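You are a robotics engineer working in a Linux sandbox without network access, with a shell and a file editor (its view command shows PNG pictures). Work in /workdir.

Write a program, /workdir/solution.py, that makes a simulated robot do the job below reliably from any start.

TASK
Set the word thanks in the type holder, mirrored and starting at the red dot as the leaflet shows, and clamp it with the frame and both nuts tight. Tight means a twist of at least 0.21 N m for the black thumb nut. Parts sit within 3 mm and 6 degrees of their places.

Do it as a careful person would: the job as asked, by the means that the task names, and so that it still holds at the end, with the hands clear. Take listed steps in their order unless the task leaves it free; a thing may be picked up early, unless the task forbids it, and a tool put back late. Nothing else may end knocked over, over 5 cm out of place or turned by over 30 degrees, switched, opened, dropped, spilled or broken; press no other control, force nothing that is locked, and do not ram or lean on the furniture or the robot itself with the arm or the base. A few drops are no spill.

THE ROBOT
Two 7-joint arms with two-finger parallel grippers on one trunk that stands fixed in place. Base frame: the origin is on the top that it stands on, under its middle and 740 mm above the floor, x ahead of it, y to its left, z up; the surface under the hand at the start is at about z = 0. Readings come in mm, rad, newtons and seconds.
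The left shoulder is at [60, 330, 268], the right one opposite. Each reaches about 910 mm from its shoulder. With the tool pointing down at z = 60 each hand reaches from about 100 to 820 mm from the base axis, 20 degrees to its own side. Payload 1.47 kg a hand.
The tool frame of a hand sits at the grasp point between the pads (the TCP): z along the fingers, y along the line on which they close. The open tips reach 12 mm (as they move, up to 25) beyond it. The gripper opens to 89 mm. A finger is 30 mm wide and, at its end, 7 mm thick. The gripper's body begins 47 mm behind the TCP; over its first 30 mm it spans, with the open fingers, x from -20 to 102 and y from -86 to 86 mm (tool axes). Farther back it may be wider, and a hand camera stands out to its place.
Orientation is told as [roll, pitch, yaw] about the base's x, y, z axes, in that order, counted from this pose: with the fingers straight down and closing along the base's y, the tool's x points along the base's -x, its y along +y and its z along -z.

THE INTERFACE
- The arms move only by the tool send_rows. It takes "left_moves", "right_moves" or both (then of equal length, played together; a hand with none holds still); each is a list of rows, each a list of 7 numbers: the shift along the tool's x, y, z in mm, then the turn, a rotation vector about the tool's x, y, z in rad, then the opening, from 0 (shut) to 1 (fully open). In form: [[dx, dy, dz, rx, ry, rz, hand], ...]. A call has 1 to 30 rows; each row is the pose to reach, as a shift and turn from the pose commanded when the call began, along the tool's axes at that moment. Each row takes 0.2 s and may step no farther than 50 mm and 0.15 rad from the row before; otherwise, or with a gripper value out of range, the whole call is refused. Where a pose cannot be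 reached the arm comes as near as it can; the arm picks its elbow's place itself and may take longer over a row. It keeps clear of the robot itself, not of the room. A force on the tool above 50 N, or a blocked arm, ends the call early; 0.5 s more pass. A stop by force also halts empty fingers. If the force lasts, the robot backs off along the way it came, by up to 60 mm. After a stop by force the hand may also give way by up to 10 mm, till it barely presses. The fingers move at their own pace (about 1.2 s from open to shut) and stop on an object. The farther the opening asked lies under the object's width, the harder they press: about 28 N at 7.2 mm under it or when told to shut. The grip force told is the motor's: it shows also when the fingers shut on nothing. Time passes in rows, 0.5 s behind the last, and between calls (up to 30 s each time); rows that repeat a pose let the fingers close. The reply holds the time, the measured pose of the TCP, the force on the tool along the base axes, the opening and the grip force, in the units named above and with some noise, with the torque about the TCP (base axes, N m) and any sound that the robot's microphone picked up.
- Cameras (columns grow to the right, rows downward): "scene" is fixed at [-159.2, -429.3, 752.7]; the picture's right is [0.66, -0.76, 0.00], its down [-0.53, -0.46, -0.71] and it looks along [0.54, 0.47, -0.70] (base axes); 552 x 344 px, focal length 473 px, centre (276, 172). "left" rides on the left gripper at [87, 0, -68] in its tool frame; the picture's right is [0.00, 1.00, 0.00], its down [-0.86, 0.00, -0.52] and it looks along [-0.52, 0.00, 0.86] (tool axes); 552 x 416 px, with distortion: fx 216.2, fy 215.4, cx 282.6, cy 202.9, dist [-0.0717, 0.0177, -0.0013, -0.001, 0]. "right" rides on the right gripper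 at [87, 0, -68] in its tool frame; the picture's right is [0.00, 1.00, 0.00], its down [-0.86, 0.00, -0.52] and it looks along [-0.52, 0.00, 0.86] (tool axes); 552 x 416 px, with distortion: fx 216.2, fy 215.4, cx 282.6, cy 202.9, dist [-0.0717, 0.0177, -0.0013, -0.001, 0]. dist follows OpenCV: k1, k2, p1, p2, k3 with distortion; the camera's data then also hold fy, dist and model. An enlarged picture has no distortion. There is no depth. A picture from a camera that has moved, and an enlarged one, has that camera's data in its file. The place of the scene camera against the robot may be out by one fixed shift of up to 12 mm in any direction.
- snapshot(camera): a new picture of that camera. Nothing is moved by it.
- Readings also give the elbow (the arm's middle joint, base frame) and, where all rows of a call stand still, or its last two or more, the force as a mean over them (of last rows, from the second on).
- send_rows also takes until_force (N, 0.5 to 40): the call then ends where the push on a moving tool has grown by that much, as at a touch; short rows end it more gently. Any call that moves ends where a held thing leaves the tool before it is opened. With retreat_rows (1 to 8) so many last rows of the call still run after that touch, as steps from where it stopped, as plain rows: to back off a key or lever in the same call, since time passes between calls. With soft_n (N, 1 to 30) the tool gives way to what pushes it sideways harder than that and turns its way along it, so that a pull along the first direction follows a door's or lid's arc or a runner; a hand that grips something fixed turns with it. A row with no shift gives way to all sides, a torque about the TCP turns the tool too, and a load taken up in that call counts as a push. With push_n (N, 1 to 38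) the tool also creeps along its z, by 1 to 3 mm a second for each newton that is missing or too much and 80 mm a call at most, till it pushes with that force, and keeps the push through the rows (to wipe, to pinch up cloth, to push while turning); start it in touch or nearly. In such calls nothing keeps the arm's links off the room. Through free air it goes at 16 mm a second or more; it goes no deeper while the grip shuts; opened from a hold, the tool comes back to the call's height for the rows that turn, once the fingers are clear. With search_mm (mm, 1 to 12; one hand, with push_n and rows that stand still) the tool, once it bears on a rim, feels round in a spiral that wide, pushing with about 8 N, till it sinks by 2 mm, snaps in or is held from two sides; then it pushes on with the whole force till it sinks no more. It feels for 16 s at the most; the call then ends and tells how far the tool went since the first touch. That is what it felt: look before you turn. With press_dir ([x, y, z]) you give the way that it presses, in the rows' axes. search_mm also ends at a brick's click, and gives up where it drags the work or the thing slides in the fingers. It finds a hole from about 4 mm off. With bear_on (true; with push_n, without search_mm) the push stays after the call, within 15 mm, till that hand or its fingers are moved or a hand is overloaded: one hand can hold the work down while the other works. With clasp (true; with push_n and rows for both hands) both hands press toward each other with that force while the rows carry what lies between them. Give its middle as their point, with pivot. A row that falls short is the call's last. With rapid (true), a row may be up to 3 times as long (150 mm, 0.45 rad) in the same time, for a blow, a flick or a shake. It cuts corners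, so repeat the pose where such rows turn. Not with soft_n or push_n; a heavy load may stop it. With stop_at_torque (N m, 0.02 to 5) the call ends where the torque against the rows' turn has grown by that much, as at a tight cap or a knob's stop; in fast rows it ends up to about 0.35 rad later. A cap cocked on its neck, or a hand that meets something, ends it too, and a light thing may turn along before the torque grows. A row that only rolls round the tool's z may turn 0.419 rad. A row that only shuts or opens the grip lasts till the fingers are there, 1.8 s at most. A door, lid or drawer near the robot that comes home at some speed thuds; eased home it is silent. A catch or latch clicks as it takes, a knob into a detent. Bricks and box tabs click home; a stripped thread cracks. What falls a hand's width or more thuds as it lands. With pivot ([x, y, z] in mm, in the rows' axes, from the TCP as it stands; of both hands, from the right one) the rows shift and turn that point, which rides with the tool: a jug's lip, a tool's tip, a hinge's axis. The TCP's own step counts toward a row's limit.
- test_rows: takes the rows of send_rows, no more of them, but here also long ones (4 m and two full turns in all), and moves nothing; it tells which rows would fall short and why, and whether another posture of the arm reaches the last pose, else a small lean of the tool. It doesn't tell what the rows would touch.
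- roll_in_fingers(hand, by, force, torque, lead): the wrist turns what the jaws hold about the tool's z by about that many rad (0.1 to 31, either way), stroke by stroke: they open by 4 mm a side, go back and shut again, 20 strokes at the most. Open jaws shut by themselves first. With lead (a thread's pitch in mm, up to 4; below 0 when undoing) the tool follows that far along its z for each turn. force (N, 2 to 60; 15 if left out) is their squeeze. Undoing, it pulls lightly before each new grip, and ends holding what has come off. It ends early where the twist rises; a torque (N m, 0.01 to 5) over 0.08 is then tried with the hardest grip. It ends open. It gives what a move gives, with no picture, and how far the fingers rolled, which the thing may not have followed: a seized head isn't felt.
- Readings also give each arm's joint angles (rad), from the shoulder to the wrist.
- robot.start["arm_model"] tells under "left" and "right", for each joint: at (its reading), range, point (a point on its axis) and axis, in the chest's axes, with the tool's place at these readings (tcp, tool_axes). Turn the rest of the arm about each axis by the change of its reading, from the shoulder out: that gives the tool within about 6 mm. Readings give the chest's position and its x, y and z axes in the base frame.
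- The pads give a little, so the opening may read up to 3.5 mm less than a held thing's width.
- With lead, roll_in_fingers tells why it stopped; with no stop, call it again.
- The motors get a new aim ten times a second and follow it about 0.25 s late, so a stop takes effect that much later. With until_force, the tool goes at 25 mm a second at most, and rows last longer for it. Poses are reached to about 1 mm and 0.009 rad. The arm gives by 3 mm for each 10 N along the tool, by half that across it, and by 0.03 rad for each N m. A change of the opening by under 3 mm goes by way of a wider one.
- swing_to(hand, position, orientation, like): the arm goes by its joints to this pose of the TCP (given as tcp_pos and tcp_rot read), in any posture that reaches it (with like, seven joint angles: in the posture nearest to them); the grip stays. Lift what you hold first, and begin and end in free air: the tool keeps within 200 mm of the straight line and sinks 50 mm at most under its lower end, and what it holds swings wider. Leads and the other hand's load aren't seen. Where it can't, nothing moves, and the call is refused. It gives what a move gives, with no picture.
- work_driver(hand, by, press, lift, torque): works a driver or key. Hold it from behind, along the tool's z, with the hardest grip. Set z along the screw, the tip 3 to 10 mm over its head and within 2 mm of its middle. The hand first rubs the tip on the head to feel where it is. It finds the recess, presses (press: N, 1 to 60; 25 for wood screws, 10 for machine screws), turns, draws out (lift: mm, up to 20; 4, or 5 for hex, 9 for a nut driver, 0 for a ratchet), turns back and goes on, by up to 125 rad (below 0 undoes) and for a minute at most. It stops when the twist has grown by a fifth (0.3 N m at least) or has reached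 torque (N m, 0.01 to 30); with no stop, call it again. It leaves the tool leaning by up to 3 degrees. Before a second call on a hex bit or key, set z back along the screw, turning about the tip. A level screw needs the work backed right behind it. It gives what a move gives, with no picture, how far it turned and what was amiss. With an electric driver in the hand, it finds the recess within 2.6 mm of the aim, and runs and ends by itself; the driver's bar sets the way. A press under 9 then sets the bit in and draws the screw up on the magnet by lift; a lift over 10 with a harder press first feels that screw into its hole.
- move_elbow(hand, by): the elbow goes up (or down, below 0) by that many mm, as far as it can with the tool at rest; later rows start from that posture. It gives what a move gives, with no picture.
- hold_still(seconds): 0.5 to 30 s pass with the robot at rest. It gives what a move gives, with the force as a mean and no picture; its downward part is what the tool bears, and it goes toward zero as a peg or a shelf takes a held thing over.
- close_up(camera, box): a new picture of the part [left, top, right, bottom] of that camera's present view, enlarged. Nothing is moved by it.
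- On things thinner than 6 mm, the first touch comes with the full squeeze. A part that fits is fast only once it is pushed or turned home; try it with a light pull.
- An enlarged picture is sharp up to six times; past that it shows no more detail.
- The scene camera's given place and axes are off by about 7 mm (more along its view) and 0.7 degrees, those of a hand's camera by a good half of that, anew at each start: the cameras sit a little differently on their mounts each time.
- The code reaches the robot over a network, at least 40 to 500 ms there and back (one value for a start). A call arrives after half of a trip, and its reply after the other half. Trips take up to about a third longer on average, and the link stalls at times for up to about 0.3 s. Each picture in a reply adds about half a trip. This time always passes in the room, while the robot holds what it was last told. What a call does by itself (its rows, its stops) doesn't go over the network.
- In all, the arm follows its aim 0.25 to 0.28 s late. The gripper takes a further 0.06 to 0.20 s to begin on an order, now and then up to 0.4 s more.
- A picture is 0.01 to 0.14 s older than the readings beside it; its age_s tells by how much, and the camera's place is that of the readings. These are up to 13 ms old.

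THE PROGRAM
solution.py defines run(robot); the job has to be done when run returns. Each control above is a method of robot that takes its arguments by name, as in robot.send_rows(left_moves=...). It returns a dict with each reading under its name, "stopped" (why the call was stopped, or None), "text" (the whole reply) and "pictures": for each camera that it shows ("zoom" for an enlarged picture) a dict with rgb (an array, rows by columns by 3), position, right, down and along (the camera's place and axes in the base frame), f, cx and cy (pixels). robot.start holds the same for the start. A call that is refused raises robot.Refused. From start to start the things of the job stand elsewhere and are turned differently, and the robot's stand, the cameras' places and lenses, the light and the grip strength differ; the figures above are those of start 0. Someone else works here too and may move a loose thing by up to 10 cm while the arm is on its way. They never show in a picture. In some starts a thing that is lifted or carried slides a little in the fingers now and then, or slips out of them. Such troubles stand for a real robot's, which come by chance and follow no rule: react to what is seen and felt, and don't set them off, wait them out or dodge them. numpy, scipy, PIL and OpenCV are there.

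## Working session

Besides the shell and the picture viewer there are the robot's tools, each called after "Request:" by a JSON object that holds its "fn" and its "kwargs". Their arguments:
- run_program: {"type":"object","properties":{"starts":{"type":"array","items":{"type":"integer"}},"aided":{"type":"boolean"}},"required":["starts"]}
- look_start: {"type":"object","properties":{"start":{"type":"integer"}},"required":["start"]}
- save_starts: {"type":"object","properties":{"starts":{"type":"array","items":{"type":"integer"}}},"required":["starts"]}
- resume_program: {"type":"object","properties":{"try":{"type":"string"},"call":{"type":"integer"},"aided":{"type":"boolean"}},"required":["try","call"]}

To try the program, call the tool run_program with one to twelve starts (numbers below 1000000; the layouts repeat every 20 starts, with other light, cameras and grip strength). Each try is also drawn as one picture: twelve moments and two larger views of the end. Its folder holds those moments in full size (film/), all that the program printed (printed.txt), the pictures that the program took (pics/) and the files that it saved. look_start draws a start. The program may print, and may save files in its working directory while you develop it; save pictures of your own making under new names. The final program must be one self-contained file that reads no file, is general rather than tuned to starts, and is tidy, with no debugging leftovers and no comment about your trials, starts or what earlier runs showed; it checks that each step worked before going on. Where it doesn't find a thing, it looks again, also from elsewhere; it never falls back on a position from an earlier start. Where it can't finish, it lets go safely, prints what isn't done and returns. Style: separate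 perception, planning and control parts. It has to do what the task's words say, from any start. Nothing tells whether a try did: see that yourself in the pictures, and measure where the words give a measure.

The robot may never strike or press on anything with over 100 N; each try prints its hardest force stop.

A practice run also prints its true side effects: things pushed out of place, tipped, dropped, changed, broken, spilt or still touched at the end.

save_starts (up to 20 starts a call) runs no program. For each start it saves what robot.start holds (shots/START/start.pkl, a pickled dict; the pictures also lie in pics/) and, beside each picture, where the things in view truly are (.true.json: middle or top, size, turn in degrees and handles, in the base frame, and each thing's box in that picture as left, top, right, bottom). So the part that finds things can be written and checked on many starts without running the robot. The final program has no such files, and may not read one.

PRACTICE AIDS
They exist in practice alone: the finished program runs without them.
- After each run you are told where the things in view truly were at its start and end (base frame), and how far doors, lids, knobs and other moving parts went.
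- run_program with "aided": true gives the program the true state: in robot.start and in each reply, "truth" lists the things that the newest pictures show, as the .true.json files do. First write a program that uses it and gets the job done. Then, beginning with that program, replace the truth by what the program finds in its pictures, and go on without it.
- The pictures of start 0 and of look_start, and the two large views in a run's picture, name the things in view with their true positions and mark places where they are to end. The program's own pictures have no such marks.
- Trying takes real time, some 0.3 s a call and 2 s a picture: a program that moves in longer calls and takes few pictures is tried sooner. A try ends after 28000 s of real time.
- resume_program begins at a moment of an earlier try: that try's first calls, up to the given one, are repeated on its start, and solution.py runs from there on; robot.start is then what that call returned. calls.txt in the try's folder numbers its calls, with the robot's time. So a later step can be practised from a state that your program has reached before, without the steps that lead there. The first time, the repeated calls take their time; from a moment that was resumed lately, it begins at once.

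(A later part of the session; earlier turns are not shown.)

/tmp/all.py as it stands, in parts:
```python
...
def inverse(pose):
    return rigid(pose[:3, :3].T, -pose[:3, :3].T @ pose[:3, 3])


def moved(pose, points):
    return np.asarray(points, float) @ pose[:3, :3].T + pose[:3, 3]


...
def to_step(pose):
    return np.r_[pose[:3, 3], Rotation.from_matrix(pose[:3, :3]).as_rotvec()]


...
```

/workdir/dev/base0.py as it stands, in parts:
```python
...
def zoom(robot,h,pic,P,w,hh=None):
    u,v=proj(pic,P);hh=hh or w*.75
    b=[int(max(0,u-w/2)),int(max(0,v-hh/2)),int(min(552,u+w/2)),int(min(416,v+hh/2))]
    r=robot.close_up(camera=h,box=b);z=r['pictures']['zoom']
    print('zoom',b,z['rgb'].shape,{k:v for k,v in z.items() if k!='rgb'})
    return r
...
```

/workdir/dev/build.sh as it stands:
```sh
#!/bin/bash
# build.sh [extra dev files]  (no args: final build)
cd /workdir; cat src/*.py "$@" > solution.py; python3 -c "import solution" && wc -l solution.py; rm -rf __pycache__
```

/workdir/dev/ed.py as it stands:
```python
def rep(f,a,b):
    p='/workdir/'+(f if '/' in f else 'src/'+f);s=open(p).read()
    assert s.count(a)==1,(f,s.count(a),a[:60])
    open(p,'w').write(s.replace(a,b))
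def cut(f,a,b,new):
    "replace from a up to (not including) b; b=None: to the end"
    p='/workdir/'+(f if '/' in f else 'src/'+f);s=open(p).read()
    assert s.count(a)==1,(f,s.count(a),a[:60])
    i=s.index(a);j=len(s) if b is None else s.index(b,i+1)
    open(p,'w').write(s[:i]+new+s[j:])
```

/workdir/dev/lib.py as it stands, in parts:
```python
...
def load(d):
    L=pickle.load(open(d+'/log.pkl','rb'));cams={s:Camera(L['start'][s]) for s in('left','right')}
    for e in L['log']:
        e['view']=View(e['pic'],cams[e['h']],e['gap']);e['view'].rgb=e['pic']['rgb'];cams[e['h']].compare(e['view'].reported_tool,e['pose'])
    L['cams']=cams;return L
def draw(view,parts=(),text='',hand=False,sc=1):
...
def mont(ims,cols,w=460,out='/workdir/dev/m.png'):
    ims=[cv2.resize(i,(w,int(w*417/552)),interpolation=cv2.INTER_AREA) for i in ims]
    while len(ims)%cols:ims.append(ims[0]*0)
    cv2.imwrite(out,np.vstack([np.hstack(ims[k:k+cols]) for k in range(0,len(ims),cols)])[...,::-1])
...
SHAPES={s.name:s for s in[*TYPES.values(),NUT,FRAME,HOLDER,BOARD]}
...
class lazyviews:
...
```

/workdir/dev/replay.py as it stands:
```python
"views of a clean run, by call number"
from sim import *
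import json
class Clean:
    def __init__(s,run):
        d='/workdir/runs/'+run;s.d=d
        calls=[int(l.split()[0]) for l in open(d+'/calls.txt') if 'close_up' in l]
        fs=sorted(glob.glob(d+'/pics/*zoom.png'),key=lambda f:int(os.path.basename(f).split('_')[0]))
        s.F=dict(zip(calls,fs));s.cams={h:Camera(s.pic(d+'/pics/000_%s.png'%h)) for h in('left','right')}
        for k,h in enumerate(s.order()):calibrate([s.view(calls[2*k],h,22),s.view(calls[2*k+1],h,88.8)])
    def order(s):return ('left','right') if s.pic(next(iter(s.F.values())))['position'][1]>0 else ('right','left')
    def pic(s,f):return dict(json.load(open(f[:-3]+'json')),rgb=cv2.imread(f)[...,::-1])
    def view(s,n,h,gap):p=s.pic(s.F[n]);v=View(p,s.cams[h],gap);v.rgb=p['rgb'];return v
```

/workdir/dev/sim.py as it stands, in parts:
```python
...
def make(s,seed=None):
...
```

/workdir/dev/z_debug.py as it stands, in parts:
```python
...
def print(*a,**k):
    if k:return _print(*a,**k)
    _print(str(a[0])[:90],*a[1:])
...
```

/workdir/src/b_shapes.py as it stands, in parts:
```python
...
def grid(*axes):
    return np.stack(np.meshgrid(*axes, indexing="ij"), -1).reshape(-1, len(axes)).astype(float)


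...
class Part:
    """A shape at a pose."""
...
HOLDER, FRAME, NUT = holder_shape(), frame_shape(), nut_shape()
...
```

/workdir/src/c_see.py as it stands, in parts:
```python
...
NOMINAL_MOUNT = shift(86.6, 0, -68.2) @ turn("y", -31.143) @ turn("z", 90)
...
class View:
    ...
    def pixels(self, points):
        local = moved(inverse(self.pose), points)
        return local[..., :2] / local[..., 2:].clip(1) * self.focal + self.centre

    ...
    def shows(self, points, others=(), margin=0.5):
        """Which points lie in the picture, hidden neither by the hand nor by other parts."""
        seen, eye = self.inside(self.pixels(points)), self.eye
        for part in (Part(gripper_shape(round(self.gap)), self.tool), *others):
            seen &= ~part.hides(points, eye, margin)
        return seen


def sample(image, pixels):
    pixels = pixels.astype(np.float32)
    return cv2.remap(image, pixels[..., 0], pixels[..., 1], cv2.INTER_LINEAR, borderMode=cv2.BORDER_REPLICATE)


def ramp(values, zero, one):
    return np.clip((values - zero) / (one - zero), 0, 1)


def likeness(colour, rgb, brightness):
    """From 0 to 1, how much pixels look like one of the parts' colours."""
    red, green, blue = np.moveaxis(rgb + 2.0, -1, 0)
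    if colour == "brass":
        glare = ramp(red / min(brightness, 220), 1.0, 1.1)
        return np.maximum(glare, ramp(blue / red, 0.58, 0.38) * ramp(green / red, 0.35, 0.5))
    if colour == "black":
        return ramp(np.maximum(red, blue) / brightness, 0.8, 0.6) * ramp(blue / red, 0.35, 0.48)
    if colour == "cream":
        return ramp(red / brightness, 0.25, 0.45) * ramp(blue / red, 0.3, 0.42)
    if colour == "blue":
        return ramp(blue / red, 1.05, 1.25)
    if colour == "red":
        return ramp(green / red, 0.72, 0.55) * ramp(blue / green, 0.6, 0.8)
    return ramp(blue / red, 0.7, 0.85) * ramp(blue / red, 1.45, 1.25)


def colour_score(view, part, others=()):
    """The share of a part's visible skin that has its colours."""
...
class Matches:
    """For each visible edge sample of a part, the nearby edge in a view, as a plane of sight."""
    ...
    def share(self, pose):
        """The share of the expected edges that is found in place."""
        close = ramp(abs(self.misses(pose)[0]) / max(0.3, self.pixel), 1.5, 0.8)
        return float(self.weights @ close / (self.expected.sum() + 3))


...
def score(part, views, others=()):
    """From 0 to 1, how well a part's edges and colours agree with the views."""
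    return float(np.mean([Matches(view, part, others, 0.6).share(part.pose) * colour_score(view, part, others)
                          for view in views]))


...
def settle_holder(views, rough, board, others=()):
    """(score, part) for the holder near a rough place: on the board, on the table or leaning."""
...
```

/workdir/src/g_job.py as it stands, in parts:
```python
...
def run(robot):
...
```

View /workdir/dev/m.png

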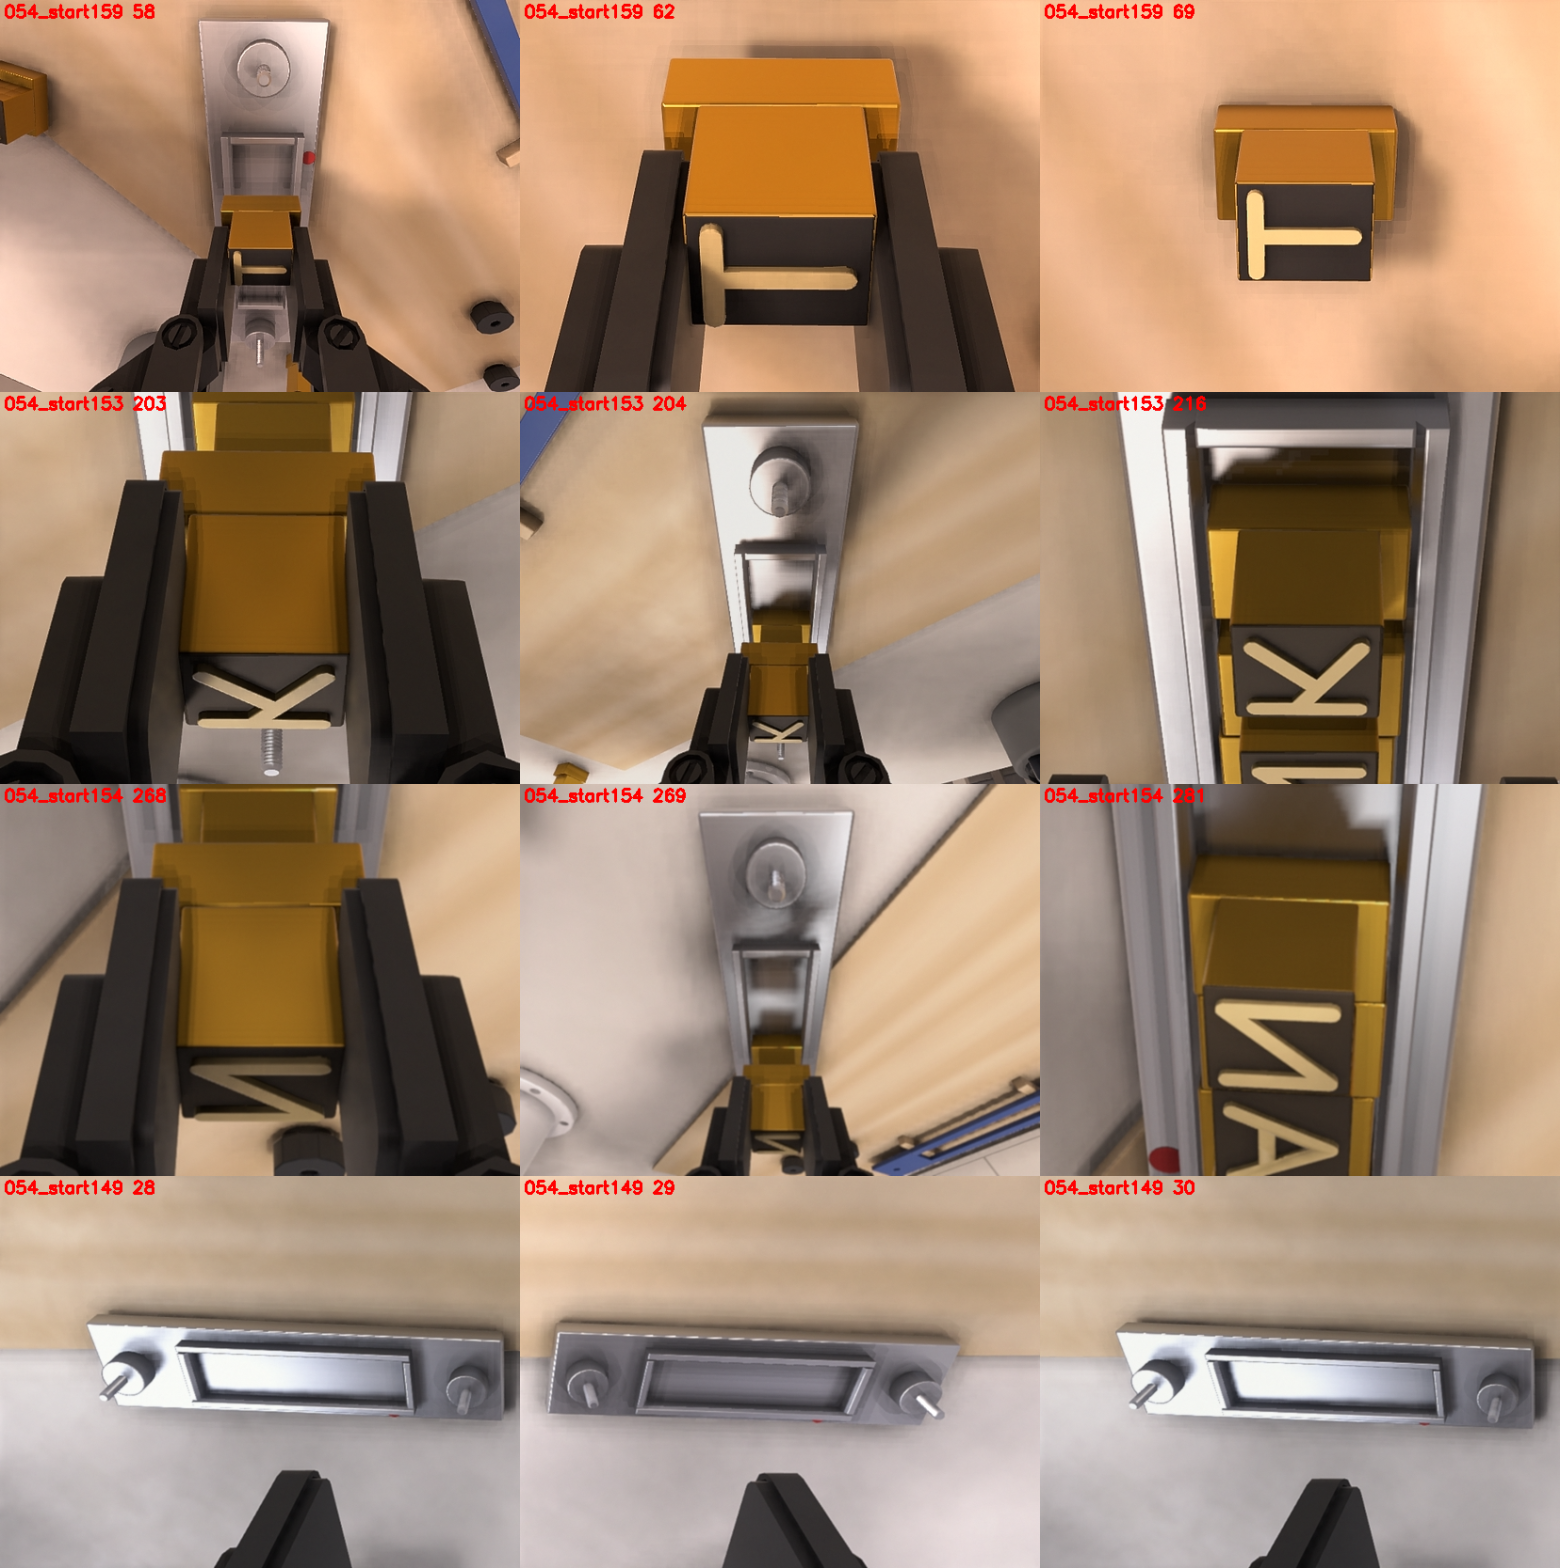

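```bash
cd /workdir/dev; python3 - <<'E'
from replay import *
C=Clean('054_start159');j=make(19);sc=j.scene
for h in('left','right'):print(h,to_step(inverse(NOMINAL_MOUNT)@C.cams[h].mount)*[1,1,1,57,57,57])
ims=[]
for h in('left','right'):
    v=C.view(58,h,21);q,H=settle_holder([v],sc.holder,sc.board);print(h,q,to_step(H.pose),score(H,[v]),colour_score(v,H));ims.append(draw(v,[H],h))
for n in (23,24,79,80):
    h='left' if C.pic(C.F[n])['position'][1]>0 else 'right';v=C.view(n,h,89);q,H=settle_holder([v],sc.holder,sc.board);print(n,h,q,to_step(H.pose),colour_score(v,H))
mont(ims,2,700)
E
grep -h "SEE measure holder" ../runs/04[6]_*/log.txt ../runs/039_*/log.txt | awk '{print $5}' | sort -n | awk '{a[NR]=$1}END{print NR,a[1],a[2],a[3],a[5],a[10],a[20],a[int(NR/2)]}'
```

```text
left [-2.57  4.43  5.23  0.19  0.22 -0.17]
right [-0.36 -0.08 -5.85 -0.19  0.   -0.31]
left 0.24147010316247122 [177.85  80.34   7.97  -0.     0.     0.86] 0.24147010316247122 0.5639808773994446
right 0.424664138890331 [182.69  84.04   8.    -0.     0.     0.87] 0.424664138890331 0.5244820304214954
23 left 0.6902721379947051 [180.01  84.53   8.03  -0.     0.     0.87] 0.9428571428571428
24 right 0.5055263817502832 [184.56  82.26   8.01   0.     0.     0.86] 0.6628729876349954
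79 left 0.7812452959134952 [180.5   85.26   8.    -0.     0.     0.87] 0.9428571428571428
80 right 0.30893044716333445 [182.58  83.42   8.01  -0.     0.     0.86] 0.3329676240682602
376 0.19 0.33 0.43 0.51 0.60 0.65 0.81
```

View /workdir/dev/m.png

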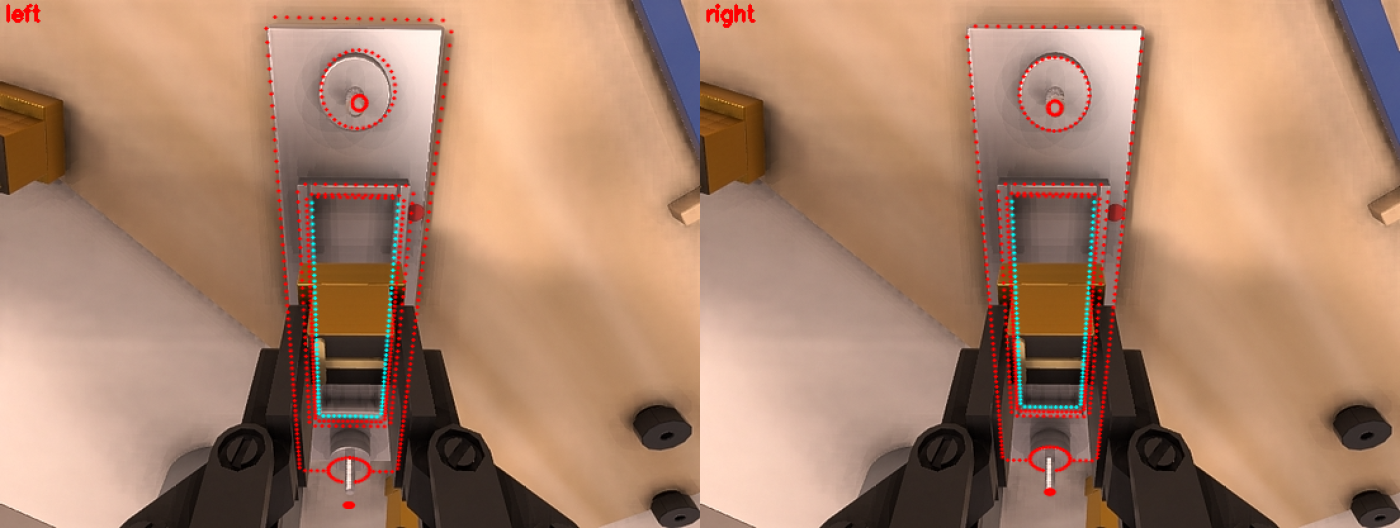

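```bash
cd /workdir/dev; cat > t_cast.py <<'E'
from replay import *
def one(run):
    try:
        C=Clean(run)
    except Exception as e:return []
    j=make(int(run.split('start')[1])%20);sc=j.scene;out=[]
    wide=[n for n,f in C.F.items() if n<40 and json.load(open(f[:-3]+'json'))['f']<230][:2]
    F=[p for p in sc.loose if p.shape is FRAME][0]
    for n in wide:
        h='left' if C.pic(C.F[n])['position'][1]>0 else 'right';v=C.view(n,h,89);r=[]
        for part,pts in((sc.holder,HOLDER.dabs[0][1]),(F,FRAME.dabs[0][1]),(sc.board,grid([40,130],np.arange(-200,200,30),[8]))):
            P=moved(part.pose,pts);P=P[v.shows(P)];c=sample(v.colours,v.pixels(P)[None])[0]+2
            r.append(np.median(c[:,2]/c[:,0]))
        out.append((*np.round(r,2).tolist(),run,h))
    return out
if __name__=='__main__':
    from multiprocessing import Pool
    runs={d.split('start')[1]:os.path.basename(d) for d in sorted(glob.glob('/workdir/runs/0[2-5]*_*')) if os.path.exists(d+'/calls.txt') and len(open(d+'/calls.txt').readlines())>400 and len(glob.glob(d+'/pics/0[0-2]*zoom.png'))>5}
    R=sum(Pool(2).map(one,runs.values()),[]);print(len(R))
    for k in range(3):
        R.sort(key=lambda r:r[k]);print(k,*['%.2f %.2f %.2f %s %s'%r for r in R[:6]+R[-4:]],sep='\n')
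E
time python3 t_cast.py
```

```text
150
0
0.74 1.44 0.59 039_start113 left
0.75 1.30 0.57 054_start143 left
0.78 1.63 0.67 021_start26 left
0.79 1.48 0.65 025_start58 left
0.80 1.56 0.62 031_start53 left
0.80 1.51 0.60 039_start115 left
1.01 1.91 0.77 036_start80 right
1.01 1.89 0.73 054_start149 right
1.03 1.87 0.74 049_start8 right
1.05 1.96 0.77 054_start152 right
1
0.86 0.90 0.70 025_start46 left
0.88 0.99 0.70 025_start59 right
0.84 1.07 0.66 054_start142 right
0.85 1.07 0.71 053_start10 left
0.93 1.07 0.71 046_start128 right
0.80 1.09 0.57 054_start143 right
0.95 2.04 0.69 025_start54 left
0.97 2.04 0.71 039_start107 left
0.90 2.05 0.70 046_start136 left
0.96 2.05 0.69 025_start45 left
2
0.80 1.09 0.57 054_start143 right
0.75 1.30 0.57 054_start143 left
0.80 1.37 0.58 046_start129 right
0.74 1.44 0.59 039_start113 left
0.80 1.51 0.60 039_start115 left
0.86 1.28 0.61 053_start3 right
1.01 1.91 0.77 036_start80 right
1.05 1.96 0.77 054_start152 right
0.97 1.54 0.80 054_start158 right
0.97 1.81 0.86 039_start114 right
real	0m18.478s
user	0m33.318s
sys	0m1.867s
```

```bash
cd /workdir/dev; for w in "inspect frame" "sees frame" "measure_load frame" "look_in_seat frame" "inspect nut" "measure_load nut" "look_in_seat nut" "sees nut"; do echo -n "$w: "; grep -h "SEE $w" ../runs/046_*/log.txt ../runs/039_*/log.txt ../runs/036_*/log.txt | awk '{print $5}' | sort -n | awk '{a[NR]=$1}END{printf "%d:",NR; for(i=1;i<=22&&i<=NR;i++)printf " %s",a[i]; print " med",a[int(NR/2)]}'; done; cat > t_cast2.py <<'E'
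from lib import *
def one(run):
    E=pickle.load(open('/workdir/runs/%s/seen.pkl'%run,'rb'));V=lazyviews(run);out=[]
    for e in E:
        if e['who'] in('inspect','sees','measure_load') and e['n'] in V.E:
            v=V[e['n']];p=Part(SHAPES[e['name']],e['pose']);s=Matches(v,p,(),0.6).share(p.pose)
            if s>0.75:out.append((round(colour_score(v,p),2),round(s,2),run,e['n'],e['who'],e['name']))
    return out
if __name__=='__main__':
    from multiprocessing import Pool
    runs=[os.path.basename(d) for p in('053','046','039','036','049') for d in glob.glob('/workdir/runs/%s_*'%p)]
    R=sorted(sum(Pool(2).map(one,runs),[]));print(len(R));print(*R[:25],sep='\n')
E
python3 t_cast2.py
```

```text
inspect frame: 335: -0.15 -0.15 -0.15 -0.15 -0.14 -0.13 -0.12 -0.12 -0.12 -0.12 -0.12 -0.12 -0.12 -0.12 -0.12 -0.11 -0.11 -0.11 -0.11 -0.11 -0.11 -0.11 med 0.10
sees frame: 45: 0.78 0.80 0.81 0.81 0.82 0.82 0.82 0.82 0.83 0.84 0.84 0.85 0.85 0.86 0.86 0.86 0.87 0.87 0.88 0.89 0.89 0.89 med 0.89
measure_load frame: 45: 0.56 0.79 0.83 0.83 0.83 0.83 0.84 0.84 0.85 0.86 0.87 0.87 0.88 0.88 0.89 0.89 0.89 0.89 0.89 0.89 0.89 0.90 med 0.90
look_in_seat frame: 141: 0.00 0.00 0.00 0.00 0.00 0.00 0.00 0.00 0.00 0.00 0.00 0.00 0.00 0.00 0.00 0.00 0.00 0.00 0.00 0.00 0.00 0.00 med 0.10
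inspect nut: 97: 0.79 0.80 0.80 0.81 0.82 0.82 0.83 0.83 0.84 0.84 0.85 0.85 0.85 0.85 0.85 0.86 0.86 0.86 0.86 0.86 0.86 0.87 med 0.88
measure_load nut: 71: 0.21 0.35 0.66 0.66 0.71 0.72 0.77 0.79 0.80 0.81 0.84 0.84 0.84 0.85 0.85 0.85 0.86 0.86 0.86 0.86 0.86 0.86 med 0.87
look_in_seat nut: 365: 0.00 0.00 0.00 0.00 0.00 0.00 0.00 0.00 0.00 0.00 0.00 0.00 0.00 0.00 0.00 0.00 0.01 0.01 0.01 0.01 0.02 0.02 med 0.66
sees nut: 82: 0.00 0.00 0.00 0.64 0.66 0.67 0.81 0.81 0.83 0.84 0.84 0.84 0.84 0.85 0.85 0.85 0.85 0.85 0.85 0.86 0.86 0.86 med 0.87
2494
(0.0, 0.75, '049_start3', 782, 'inspect', 'frame')
(0.0, 0.79, '049_start10', 581, 'inspect', 'frame')
(0.0, 0.85, '049_start3', 866, 'inspect', 'frame')
(0.0, 0.89, '049_start10', 653, 'inspect', 'frame')
(0.0, 0.92, '049_start0', 444, 'inspect', 'frame')
(0.0, 0.92, '049_start1', 715, 'inspect', 'frame')
(0.0, 0.96, '049_start10', 426, 'inspect', 'frame')
(0.0, 0.97, '049_start10', 539, 'inspect', 'frame')
(0.59, 0.97, '053_start3', 444, 'inspect', 'frame')
(0.6, 0.96, '039_start113', 287, 'measure_load', 'frame')
(0.62, 0.84, '053_start0', 323, 'inspect', 'frame')
(0.7, 0.93, '053_start3', 624, 'inspect', 'frame')
(0.71, 0.95, '049_start3', 480, 'inspect', 'frame')
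(0.71, 0.96, '053_start3', 547, 'inspect', 'frame')
(0.74, 0.83, '036_start84', 494, 'inspect', 'frame')
(0.74, 0.84, '036_start84', 358, 'inspect', 'frame')
(0.74, 0.84, '036_start84', 492, 'inspect', 'frame')
(0.74, 0.84, '036_start84', 629, 'inspect', 'frame')
(0.74, 0.84, '036_start84', 699, 'inspect', 'frame')
(0.75, 0.83, '036_start84', 761, 'inspect', 'frame')
(0.75, 0.84, '036_start84', 631, 'inspect', 'frame')
(0.75, 0.84, '036_start84', 697, 'inspect', 'frame')
(0.75, 0.84, '036_start84', 765, 'inspect', 'frame')
(0.76, 0.89, '036_start84', 424, 'inspect', 'frame')
(0.76, 0.9, '036_start84', 426, 'inspect', 'frame')
```

```bash
cd /workdir/dev; python3 - <<'E'
exec(open('/workdir/dev/ed.py').read())
rep('c_see.py','''ramp(blue / red, 0.7, 0.85) *''','''ramp(blue / red, 0.6, 0.72) *''')
E
cd ..; dev/build.sh; awk 'length>120{print FILENAME": "FNR}' solution.py; cp -r src bak/src_057; diff -r bak/src_054 src
```

```text
2219 solution.py
diff -r bak/src_054/c_see.py src/c_see.py
110c110
<     return ramp(blue / red, 0.7, 0.85) * ramp(blue / red, 1.45, 1.25)
---
>     return ramp(blue / red, 0.6, 0.72) * ramp(blue / red, 1.45, 1.25)
407a408,419
> 
> 
> def seen_in_holder(view, guesses, radius, holder):
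>     """(score, part) for a part that stands level in the holder. A type with its foot up on a wall scores nothing."""
>     quality, part = best_match([view], guesses, radius, [holder], SAME_LEVEL)
>     if part.shape in TYPES.values():
>         rolls = [shift(z=LETTER_HEIGHT) @ turn("x", roll) @ shift(z=-LETTER_HEIGHT) for roll in (-20, 20)]
>         rival, leaning = best_of([fit(Part(part.shape, part.pose @ roll), [view], others=[holder]) for roll in rolls],
>                                  [view], [holder])
>         if rival > max(quality, LIKELY) and apart(leaning.pose, part.pose)[1] > 10:
>             return 0.0, leaning
>     return quality, part
diff -r bak/src_054/g_job.py src/g_job.py
131c131
<             scores = [best_match([view], [letter], 8, [rest], SAME_LEVEL)[0]
---
>             scores = [seen_in_holder(view, [letter], 8, rest)[0]
237,239c237,239
<         found = [best_match([view], turned_about(place, turns), 3, [holder], SAME_LEVEL) for place in places]
<         miss, quality, part = min(((length(part.middle - place.middle), quality, part)
<                                    for place, (quality, part) in zip(places, found)), key=itemgetter(0))
---
>         found = [seen_in_holder(view, turned_about(place, turns), 3, holder) for place in places]
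>         miss, quality, part, place = min(((length(part.middle - place.middle), quality, part, place)
>                                           for place, (quality, part) in zip(places, found)), key=itemgetter(0))
242c242,244
<         return places[0] if seat.shape is FRAME else part
---
>         if seat.shape is NUT:  # on its stud it can only turn
>             return Part(NUT, rigid(part.pose[:3, :3], place.pose[:3, 3]))
>         return place if seat.shape is FRAME else part
296c298
<         hand.press([hand.aim] * 5 + paced([hand.aim, step @ hand.aim], 4), 5, UP)
---
>         hand.press([hand.aim] * 5 + paced([hand.aim, step @ hand.aim], 4), 5, UP, until_force=22)
```

Request:
{"fn": "run_program", "kwargs": {"starts": [160,161,164,165,168,170,171,173,175,177,178,179]}}

```text
start 160: the program ran to its end; ended at 1114 s after 508 calls; force stops 0; side effects: none; picture: runs/057_start160/film.png
truly, at the start (base frame, mm): type holder middle [322.0, 4.0, 30.0], turned -88.0 degrees; letter t type middle [357.0, 155.0, 25.0], turned 7.0 degrees; letter h type middle [266.0, -173.0, 25.0], turned 129.0 degrees; letter a type middle [288.0, 214.0, 25.0], turned 137.0 degrees; letter n type middle [331.0, -203.0, 25.0], turned 18.0 degrees; letter k type middle [422.0, 245.0, 25.0], turned -11.0 degrees; letter s type middle [221.0, 236.0, 25.0], turned -110.0 degrees; blue clamp frame middle [447.0, 8.0, 21.0], turned -88.0 degrees; black thumb nut middle [398.0, -148.0, 15.0], turned 16.0 degrees; black thumb nut middle [408.0, -269.0, 15.0], turned -13.0 degrees; type project board middle [362.0, 5.0, 9.0], turned -88.0 degrees; leaflet middle [639.0, -3.0, 133.0], turned -90.0 degrees
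truly, at the end (base frame, mm): type holder middle [323.0, 2.0, 30.0], turned -89.0 degrees; letter t type middle [324.0, -51.0, 37.0], turned -89.0 degrees; letter h type middle [323.0, -30.0, 37.0], turned 91.0 degrees; letter a type middle [323.0, -6.0, 37.0], turned -89.0 degrees; letter n type middle [322.0, 16.0, 37.0], turned 91.0 degrees; letter k type middle [322.0, 36.0, 37.0], turned -89.0 degrees; letter s type middle [322.0, 54.0, 37.0], turned 90.0 degrees; blue clamp frame middle [323.0, 2.0, 34.0], turned -89.0 degrees; black thumb nut middle [325.0, -98.0, 44.0], turned -5.0 degrees; black thumb nut middle [321.0, 102.0, 44.0], turned -34.0 degrees
The word is set and clamped.

start 161: the program ran to its end; ended at 1054 s after 481 calls; force stops 0; side effects: none; picture: runs/057_start161/film.png
truly, at the start (base frame, mm): type holder middle [286.0, -45.0, 30.0], turned 88.0 degrees; letter t type middle [419.0, 144.0, 25.0], turned -55.0 degrees; letter h type middle [327.0, -211.0, 25.0], turned 117.0 degrees; letter a type middle [282.0, 119.0, 25.0], turned 19.0 degrees; letter n type middle [228.0, -243.0, 25.0], turned 13.0 degrees; letter k type middle [381.0, 363.0, 17.0], turned -121.0 degrees; letter s type middle [231.0, 275.0, 25.0], turned 152.0 degrees; blue clamp frame middle [455.0, -10.0, 21.0], turned -90.0 degrees; black thumb nut middle [379.0, -88.0, 15.0], turned 99.0 degrees; black thumb nut middle [412.0, -230.0, 15.0], turned 166.0 degrees; leaflet middle [638.0, 77.0, 133.0], turned -92.0 degrees; type project board middle [370.0, -10.0, 9.0], turned -90.0 degrees
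truly, at the end (base frame, mm): type holder middle [285.0, -45.0, 30.0], turned 88.0 degrees; letter t type middle [287.0, 8.0, 37.0], turned 88.0 degrees; letter h type middle [286.0, -13.0, 37.0], turned -92.0 degrees; letter a type middle [285.0, -36.0, 37.0], turned 88.0 degrees; letter n type middle [284.0, -58.0, 37.0], turned -92.0 degrees; letter k type middle [283.0, -78.0, 37.0], turned 88.0 degrees; letter s type middle [283.0, -97.0, 37.0], turned 88.0 degrees; blue clamp frame middle [285.0, -44.0, 34.0], turned 88.0 degrees; black thumb nut middle [281.0, -145.0, 44.0], turned 79.0 degrees; black thumb nut middle [289.0, 55.0, 44.0], turned -158.0 degrees
The word is set and clamped.

start 164: the program ran to its end; ended at 939 s after 485 calls; force stops 0; side effects: none; picture: runs/057_start164/film.png
truly, at the start (base frame, mm): type holder middle [379.0, -21.0, 30.0], turned 93.0 degrees; letter t type middle [431.0, 133.0, 25.0], turned -53.0 degrees; letter h type middle [243.0, -215.0, 25.0], turned -27.0 degrees; letter a type middle [274.0, 74.0, 25.0], turned -103.0 degrees; letter n type middle [235.0, -275.0, 25.0], turned -114.0 degrees; letter k type middle [395.0, 186.0, 25.0], turned -29.0 degrees; letter s type middle [281.0, 239.0, 25.0], turned -131.0 degrees; blue clamp frame middle [459.0, -14.0, 21.0], turned -90.0 degrees; black thumb nut middle [433.0, -214.0, 15.0], turned 166.0 degrees; black thumb nut middle [416.0, -387.0, 7.0], turned 99.0 degrees; type project board middle [374.0, -14.0, 9.0], turned -90.0 degrees; leaflet middle [641.0, -1.0, 133.0], turned -90.0 degrees
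truly, at the end (base frame, mm): type holder middle [380.0, -23.0, 30.0], turned 93.0 degrees; letter t type middle [377.0, 30.0, 37.0], turned 93.0 degrees; letter h type middle [378.0, 9.0, 37.0], turned -87.0 degrees; letter a type middle [379.0, -14.0, 37.0], turned 93.0 degrees; letter n type middle [380.0, -36.0, 37.0], turned 93.0 degrees; letter k type middle [382.0, -56.0, 37.0], turned 93.0 degrees; letter s type middle [382.0, -74.0, 37.0], turned 93.0 degrees; blue clamp frame middle [380.0, -22.0, 34.0], turned -87.0 degrees; black thumb nut middle [375.0, 77.0, 44.0], turned -153.0 degrees; black thumb nut middle [385.0, -122.0, 44.0], turned 176.0 degrees
The word is set and clamped.

start 165: the program ran to its end; ended at 1248 s after 655 calls; force stops 0; side effects: none; picture: runs/057_start165/film.png
truly, at the start (base frame, mm): type holder middle [209.0, -113.0, 28.0], turned -120.0 degrees; letter t type middle [385.0, 96.0, 25.0], turned 144.0 degrees; letter h type middle [339.0, -250.0, 25.0], turned -156.0 degrees; letter a type middle [294.0, 117.0, 25.0], turned -36.0 degrees; letter n type middle [251.0, -304.0, 25.0], turned 60.0 degrees; letter k type middle [360.0, 158.0, 25.0], turned 47.0 degrees; letter s type middle [414.0, 246.0, 17.0], turned -91.0 degrees; blue clamp frame middle [455.0, -110.0, 21.0], turned -90.0 degrees; black thumb nut middle [390.0, -255.0, 15.0], turned 106.0 degrees; black thumb nut middle [365.0, -347.0, 15.0], turned 81.0 degrees; leaflet middle [635.0, -125.0, 133.0], turned -91.0 degrees; type project board middle [370.0, -110.0, 9.0], turned -90.0 degrees
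truly, at the end (base frame, mm): type holder middle [207.0, -113.0, 28.0], turned -120.0 degrees; letter t type middle [179.0, -159.0, 33.0], turned -120.0 degrees; letter h type middle [189.0, -140.0, 34.0], turned -120.0 degrees; letter a type middle [201.0, -120.0, 35.0], turned -120.0 degrees; letter n type middle [212.0, -102.0, 36.0], turned 60.0 degrees; letter k type middle [222.0, -84.0, 37.0], turned -120.0 degrees; letter s type middle [232.0, -69.0, 38.0], turned -120.0 degrees; blue clamp frame middle [206.0, -114.0, 33.0], turned -121.0 degrees; black thumb nut middle [256.0, -27.0, 46.0], turned 112.0 degrees; black thumb nut middle [155.0, -199.0, 39.0], turned -157.0 degrees
Setback: the letter T is no longer where it was.
Setback: the frame has slipped out of the fingers.
The word is set and clamped.

start 168: the program ran to its end; ended at 1036 s after 503 calls; force stops 0; side effects: none; picture: runs/057_start168/film.png
truly, at the start (base frame, mm): type holder middle [289.0, 126.0, 30.0], turned 117.0 degrees; letter t type middle [327.0, 288.0, 25.0], turned 19.0 degrees; letter h type middle [281.0, -37.0, 25.0], turned 86.0 degrees; letter a type middle [276.0, 291.0, 25.0], turned 28.0 degrees; letter n type middle [176.0, -251.0, 17.0], turned -105.0 degrees; letter k type middle [403.0, 332.0, 25.0], turned 81.0 degrees; letter s type middle [279.0, 375.0, 25.0], turned -157.0 degrees; blue clamp frame middle [453.0, 105.0, 21.0], turned -89.0 degrees; black thumb nut middle [405.0, -116.0, 15.0], turned 40.0 degrees; black thumb nut middle [337.0, -266.0, 7.0], turned -118.0 degrees; leaflet middle [640.0, 64.0, 133.0], turned -89.0 degrees; type project board middle [368.0, 104.0, 9.0], turned -89.0 degrees
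truly, at the end (base frame, mm): type holder middle [288.0, 127.0, 30.0], turned 117.0 degrees; letter t type middle [264.0, 174.0, 37.0], turned 117.0 degrees; letter h type middle [273.0, 155.0, 37.0], turned 117.0 degrees; letter a type middle [284.0, 134.0, 37.0], turned 117.0 degrees; letter n type middle [294.0, 115.0, 37.0], turned 117.0 degrees; letter k type middle [303.0, 97.0, 37.0], turned 117.0 degrees; letter s type middle [311.0, 81.0, 37.0], turned 117.0 degrees; blue clamp frame middle [288.0, 127.0, 34.0], turned -63.0 degrees; black thumb nut middle [243.0, 216.0, 44.0], turned 23.0 degrees; black thumb nut middle [333.0, 38.0, 44.0], turned -129.0 degrees
The word is set and clamped.

start 170: the program ran to its end; ended at 2007 s after 1077 calls; force stops 0; side effects: none; picture: runs/057_start170/film.png
truly, at the start (base frame, mm): type holder middle [280.0, 90.0, 30.0], turned -90.0 degrees; letter t type middle [316.0, 335.0, 25.0], turned -166.0 degrees; letter h type middle [205.0, -86.0, 25.0], turned 92.0 degrees; letter a type middle [248.0, 315.0, 25.0], turned 98.0 degrees; letter n type middle [248.0, -178.0, 25.0], turned -4.0 degrees; letter k type middle [386.0, 443.0, 17.0], turned -111.0 degrees; letter s type middle [212.0, 372.0, 25.0], turned -32.0 degrees; blue clamp frame middle [405.0, 90.0, 21.0], turned -90.0 degrees; black thumb nut middle [350.0, -35.0, 15.0], turned -70.0 degrees; black thumb nut middle [373.0, -195.0, 15.0], turned 10.0 degrees; leaflet middle [584.0, 17.0, 133.0], turned -88.0 degrees; type project board middle [320.0, 90.0, 9.0], turned -90.0 degrees
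truly, at the end (base frame, mm): type holder middle [281.0, 81.0, 30.0], turned -90.0 degrees; letter t type middle [280.0, 29.0, 37.0], turned -90.0 degrees; letter h type middle [280.0, 50.0, 37.0], turned -90.0 degrees; letter a type middle [280.0, 73.0, 37.0], turned -90.0 degrees; letter n type middle [281.0, 95.0, 37.0], turned 90.0 degrees; letter k type middle [281.0, 115.0, 37.0], turned -90.0 degrees; letter s type middle [281.0, 133.0, 37.0], turned -91.0 degrees; blue clamp frame middle [281.0, 80.0, 34.0], turned 89.0 degrees; black thumb nut middle [280.0, -19.0, 44.0], turned -72.0 degrees; black thumb nut middle [282.0, 181.0, 44.0], turned 21.0 degrees
Setback: the frame does not go over the letters.
Setback: the frame does not go over the letters.
Setback: the frame does not go over the letters.
Setback: the frame does not go over the letters.
Setback: the nut does not sit in its place.
The word is set and clamped.

start 171: the program ran to its end; ended at 1001 s after 497 calls; force stops 0; side effects: none; picture: runs/057_start171/film.png
truly, at the start (base frame, mm): type holder middle [263.0, -63.0, 30.0], turned -136.0 degrees; letter t type middle [349.0, 184.0, 25.0], turned -145.0 degrees; letter h type middle [273.0, -205.0, 25.0], turned -136.0 degrees; letter a type middle [255.0, 135.0, 25.0], turned -77.0 degrees; letter n type middle [222.0, -244.0, 25.0], turned -24.0 degrees; letter k type middle [356.0, 319.0, 17.0], turned 15.0 degrees; letter s type middle [236.0, 208.0, 25.0], turned 164.0 degrees; blue clamp frame middle [441.0, -14.0, 21.0], turned -91.0 degrees; black thumb nut middle [383.0, -198.0, 15.0], turned 89.0 degrees; black thumb nut middle [407.0, -272.0, 15.0], turned 89.0 degrees; leaflet middle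 [631.0, 70.0, 133.0], turned -90.0 degrees; type project board middle [356.0, -13.0, 9.0], turned -91.0 degrees
truly, at the end (base frame, mm): type holder middle [262.0, -64.0, 30.0], turned -136.0 degrees; letter t type middle [224.0, -100.0, 37.0], turned -136.0 degrees; letter h type middle [239.0, -85.0, 37.0], turned -136.0 degrees; letter a type middle [256.0, -69.0, 37.0], turned -136.0 degrees; letter n type middle [272.0, -54.0, 37.0], turned 44.0 degrees; letter k type middle [287.0, -41.0, 37.0], turned -136.0 degrees; letter s type middle [300.0, -28.0, 37.0], turned -136.0 degrees; blue clamp frame middle [262.0, -63.0, 34.0], turned -136.0 degrees; black thumb nut middle [335.0, 5.0, 44.0], turned 99.0 degrees; black thumb nut middle [190.0, -133.0, 44.0], turned 9.0 degrees
Setback: the letter T is no longer where it was.
The word is set and clamped.

start 173: the program ran to its end; ended at 1494 s after 802 calls; force stops 0; side effects: none; picture: runs/057_start173/film.png
truly, at the start (base frame, mm): type holder middle [239.0, 105.0, 30.0], turned 139.0 degrees; letter t type middle [381.0, 262.0, 25.0], turned -58.0 degrees; letter h type middle [202.0, -61.0, 25.0], turned 76.0 degrees; letter a type middle [317.0, 294.0, 25.0], turned 51.0 degrees; letter n type middle [303.0, -143.0, 25.0], turned -159.0 degrees; letter k type middle [388.0, 339.0, 25.0], turned 13.0 degrees; letter s type middle [207.0, 448.0, 17.0], turned -109.0 degrees; blue clamp frame middle [405.0, 90.0, 21.0], turned -90.0 degrees; black thumb nut middle [380.0, -103.0, 15.0], turned 66.0 degrees; black thumb nut middle [381.0, -182.0, 15.0], turned 8.0 degrees; leaflet middle [588.0, 70.0, 133.0], turned -91.0 degrees; type project board middle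 [320.0, 90.0, 9.0], turned -90.0 degrees
truly, at the end (base frame, mm): type holder middle [238.0, 105.0, 30.0], turned 139.0 degrees; letter t type middle [198.0, 140.0, 37.0], turned 139.0 degrees; letter h type middle [214.0, 126.0, 37.0], turned -41.0 degrees; letter a type middle [231.0, 111.0, 37.0], turned 139.0 degrees; letter n type middle [248.0, 97.0, 37.0], turned 139.0 degrees; letter k type middle [263.0, 83.0, 37.0], turned 139.0 degrees; letter s type middle [277.0, 71.0, 37.0], turned 139.0 degrees; blue clamp frame middle [237.0, 106.0, 34.0], turned -41.0 degrees; black thumb nut middle [162.0, 171.0, 44.0], turned 14.0 degrees; black thumb nut middle [313.0, 40.0, 44.0], turned 74.0 degrees
Setback: the letter K has slipped out of the fingers.
Setback: the frame has slipped out of the fingers.
Setback: the frame is no longer where it was.
Setback: the nut has slipped out of the fingers.
Setback: the nut is no longer where it was.
The word is set and clamped.

start 175: the program ran to its end; ended at 1084 s after 531 calls; force stops 0; side effects: none; picture: runs/057_start175/film.png
truly, at the start (base frame, mm): type holder middle [280.0, 40.0, 30.0], turned -90.0 degrees; letter t type middle [341.0, 167.0, 25.0], turned 50.0 degrees; letter h type middle [320.0, -125.0, 25.0], turned 30.0 degrees; letter a type middle [218.0, 233.0, 25.0], turned 28.0 degrees; letter n type middle [323.0, -336.0, 17.0], turned -125.0 degrees; letter k type middle [377.0, 290.0, 25.0], turned -63.0 degrees; letter s type middle [195.0, 306.0, 25.0], turned 92.0 degrees; blue clamp frame middle [405.0, 40.0, 21.0], turned -90.0 degrees; black thumb nut middle [378.0, -165.0, 15.0], turned 163.0 degrees; black thumb nut middle [373.0, -270.0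, 11.0], turned 50.0 degrees; leaflet middle [584.0, 77.0, 133.0], turned -89.0 degrees; type project board middle [320.0, 40.0, 9.0], turned -90.0 degrees
truly, at the end (base frame, mm): type holder middle [281.0, 39.0, 30.0], turned -90.0 degrees; letter t type middle [281.0, -14.0, 37.0], turned -90.0 degrees; letter h type middle [281.0, 7.0, 37.0], turned 90.0 degrees; letter a type middle [280.0, 31.0, 37.0], turned -90.0 degrees; letter n type middle [281.0, 52.0, 37.0], turned -90.0 degrees; letter k type middle [281.0, 73.0, 37.0], turned -90.0 degrees; letter s type middle [281.0, 91.0, 37.0], turned -90.0 degrees; blue clamp frame middle [281.0, 40.0, 34.0], turned -90.0 degrees; black thumb nut middle [281.0, -61.0, 44.0], turned 174.0 degrees; black thumb nut middle [281.0, 139.0, 44.0], turned -124.0 degrees
The word is set and clamped.

start 177: the program ran to its end; ended at 1220 s after 665 calls; force stops 0; side effects: none; picture: runs/057_start177/film.png
truly, at the start (base frame, mm): type holder middle [187.0, -2.0, 30.0], turned 55.0 degrees; letter t type middle [329.0, 173.0, 25.0], turned 179.0 degrees; letter h type middle [252.0, -171.0, 25.0], turned 168.0 degrees; letter a type middle [269.0, 150.0, 25.0], turned 73.0 degrees; letter n type middle [195.0, -262.0, 25.0], turned 25.0 degrees; letter k type middle [308.0, 341.0, 17.0], turned -62.0 degrees; letter s type middle [292.0, 229.0, 25.0], turned -47.0 degrees; blue clamp frame middle [401.0, -18.0, 21.0], turned -91.0 degrees; black thumb nut middle [299.0, -242.0, 15.0], turned 174.0 degrees; black thumb nut middle [338.0, -293.0, 15.0], turned 40.0 degrees; leaflet middle [585.0, -10.0, 133.0], turned -90.0 degrees; type project board middle [316.0, -16.0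, 9.0], turned -91.0 degrees
truly, at the end (base frame, mm): type holder middle [187.0, -2.0, 29.0], turned 55.0 degrees; letter t type middle [217.0, 41.0, 37.0], turned 55.0 degrees; letter h type middle [205.0, 24.0, 37.0], turned -125.0 degrees; letter a type middle [192.0, 5.0, 37.0], turned 55.0 degrees; letter n type middle [179.0, -13.0, 37.0], turned 55.0 degrees; letter k type middle [167.0, -30.0, 37.0], turned 55.0 degrees; letter s type middle [157.0, -44.0, 37.0], turned 55.0 degrees; blue clamp frame middle [186.0, -2.0, 34.0], turned 54.0 degrees; black thumb nut middle [245.0, 79.0, 44.0], turned 136.0 degrees; black thumb nut middle [129.0, -84.0, 44.0], turned -40.0 degrees
Setback: the frame has slipped out of the fingers.
Setback: the holder with its red dot was not found.
Setback: the nut is no longer where it was.
The word is set and clamped.

start 178: the program ran to its end; ended at 1844 s after 976 calls; force stops 0; side effects: none; picture: runs/057_start178/film.png
truly, at the start (base frame, mm): type holder middle [220.0, -23.0, 30.0], turned 87.0 degrees; letter t type middle [290.0, 184.0, 25.0], turned -172.0 degrees; letter h type middle [177.0, -216.0, 25.0], turned 45.0 degrees; letter a type middle [183.0, 211.0, 25.0], turned -169.0 degrees; letter n type middle [227.0, -340.0, 17.0], turned 164.0 degrees; letter k type middle [288.0, 283.0, 25.0], turned 83.0 degrees; letter s type middle [97.0, 234.0, 8.0], turned -162.0 degrees; blue clamp frame middle [355.0, -10.0, 21.0], turned -90.0 degrees; black thumb nut middle [297.0, -154.0, 15.0], turned 147.0 degrees; black thumb nut middle [313.0, -244.0, 15.0], turned 108.0 degrees; leaflet middle [538.0, -62.0, 133.0], turned -89.0 degrees; type project board middle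 [270.0, -10.0, 9.0], turned -90.0 degrees
truly, at the end (base frame, mm): type holder middle [219.0, -23.0, 30.0], turned 87.0 degrees; letter t type middle [222.0, 27.0, 37.0], turned 86.0 degrees; letter h type middle [221.0, 6.0, 37.0], turned -93.0 degrees; letter a type middle [219.0, -17.0, 37.0], turned 87.0 degrees; letter n type middle [218.0, -39.0, 37.0], turned 87.0 degrees; letter k type middle [217.0, -59.0, 37.0], turned 87.0 degrees; letter s type middle [216.0, -77.0, 37.0], turned 87.0 degrees; blue clamp frame middle [219.0, -24.0, 34.0], turned -94.0 degrees; black thumb nut middle [225.0, 77.0, 44.0], turned 139.0 degrees; black thumb nut middle [213.0, -123.0, 44.0], turned 81.0 degrees
Setback: the letter T is no longer where it was.
Setback: the fingers met something on their way.
Setback: the fingers met something on their way.
Setback: the letter S does not go into the holder.
The word is set and clamped.

start 179: the program ran to its end; ended at 1774 s after 917 calls; force stops 0; side effects: none; picture: runs/057_start179/film.png
truly, at the start (base frame, mm): type holder middle [182.0, 84.0, 30.0], turned 50.0 degrees; letter t type middle [324.0, 294.0, 25.0], turned 125.0 degrees; letter h type middle [106.0, -69.0, 21.0], turned 117.0 degrees; letter a type middle [137.0, 229.0, 25.0], turned -58.0 degrees; letter n type middle [116.0, -154.0, 23.0], turned -100.0 degrees; letter k type middle [272.0, 363.0, 25.0], turned 102.0 degrees; letter s type middle [172.0, 349.0, 25.0], turned -171.0 degrees; blue clamp frame middle [355.0, 90.0, 21.0], turned -90.0 degrees; black thumb nut middle [265.0, -104.0, 15.0], turned 86.0 degrees; black thumb nut middle [241.0, -201.0, 15.0], turned 167.0 degrees; leaflet middle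 [542.0, 100.0, 133.0], turned -90.0 degrees; type project board middle [270.0, 90.0, 9.0], turned -90.0 degrees
truly, at the end (base frame, mm): type holder middle [182.0, 85.0, 29.0], turned 49.0 degrees; letter t type middle [217.0, 125.0, 37.0], turned 49.0 degrees; letter h type middle [203.0, 109.0, 37.0], turned 49.0 degrees; letter a type middle [187.0, 92.0, 37.0], turned 49.0 degrees; letter n type middle [173.0, 76.0, 37.0], turned -131.0 degrees; letter k type middle [160.0, 60.0, 37.0], turned 49.0 degrees; letter s type middle [148.0, 47.0, 37.0], turned -131.0 degrees; blue clamp frame middle [182.0, 86.0, 34.0], turned 49.0 degrees; black thumb nut middle [248.0, 161.0, 44.0], turned 133.0 degrees; black thumb nut middle [116.0, 10.0, 44.0], turned 133.0 degrees
The word is set and clamped.
```

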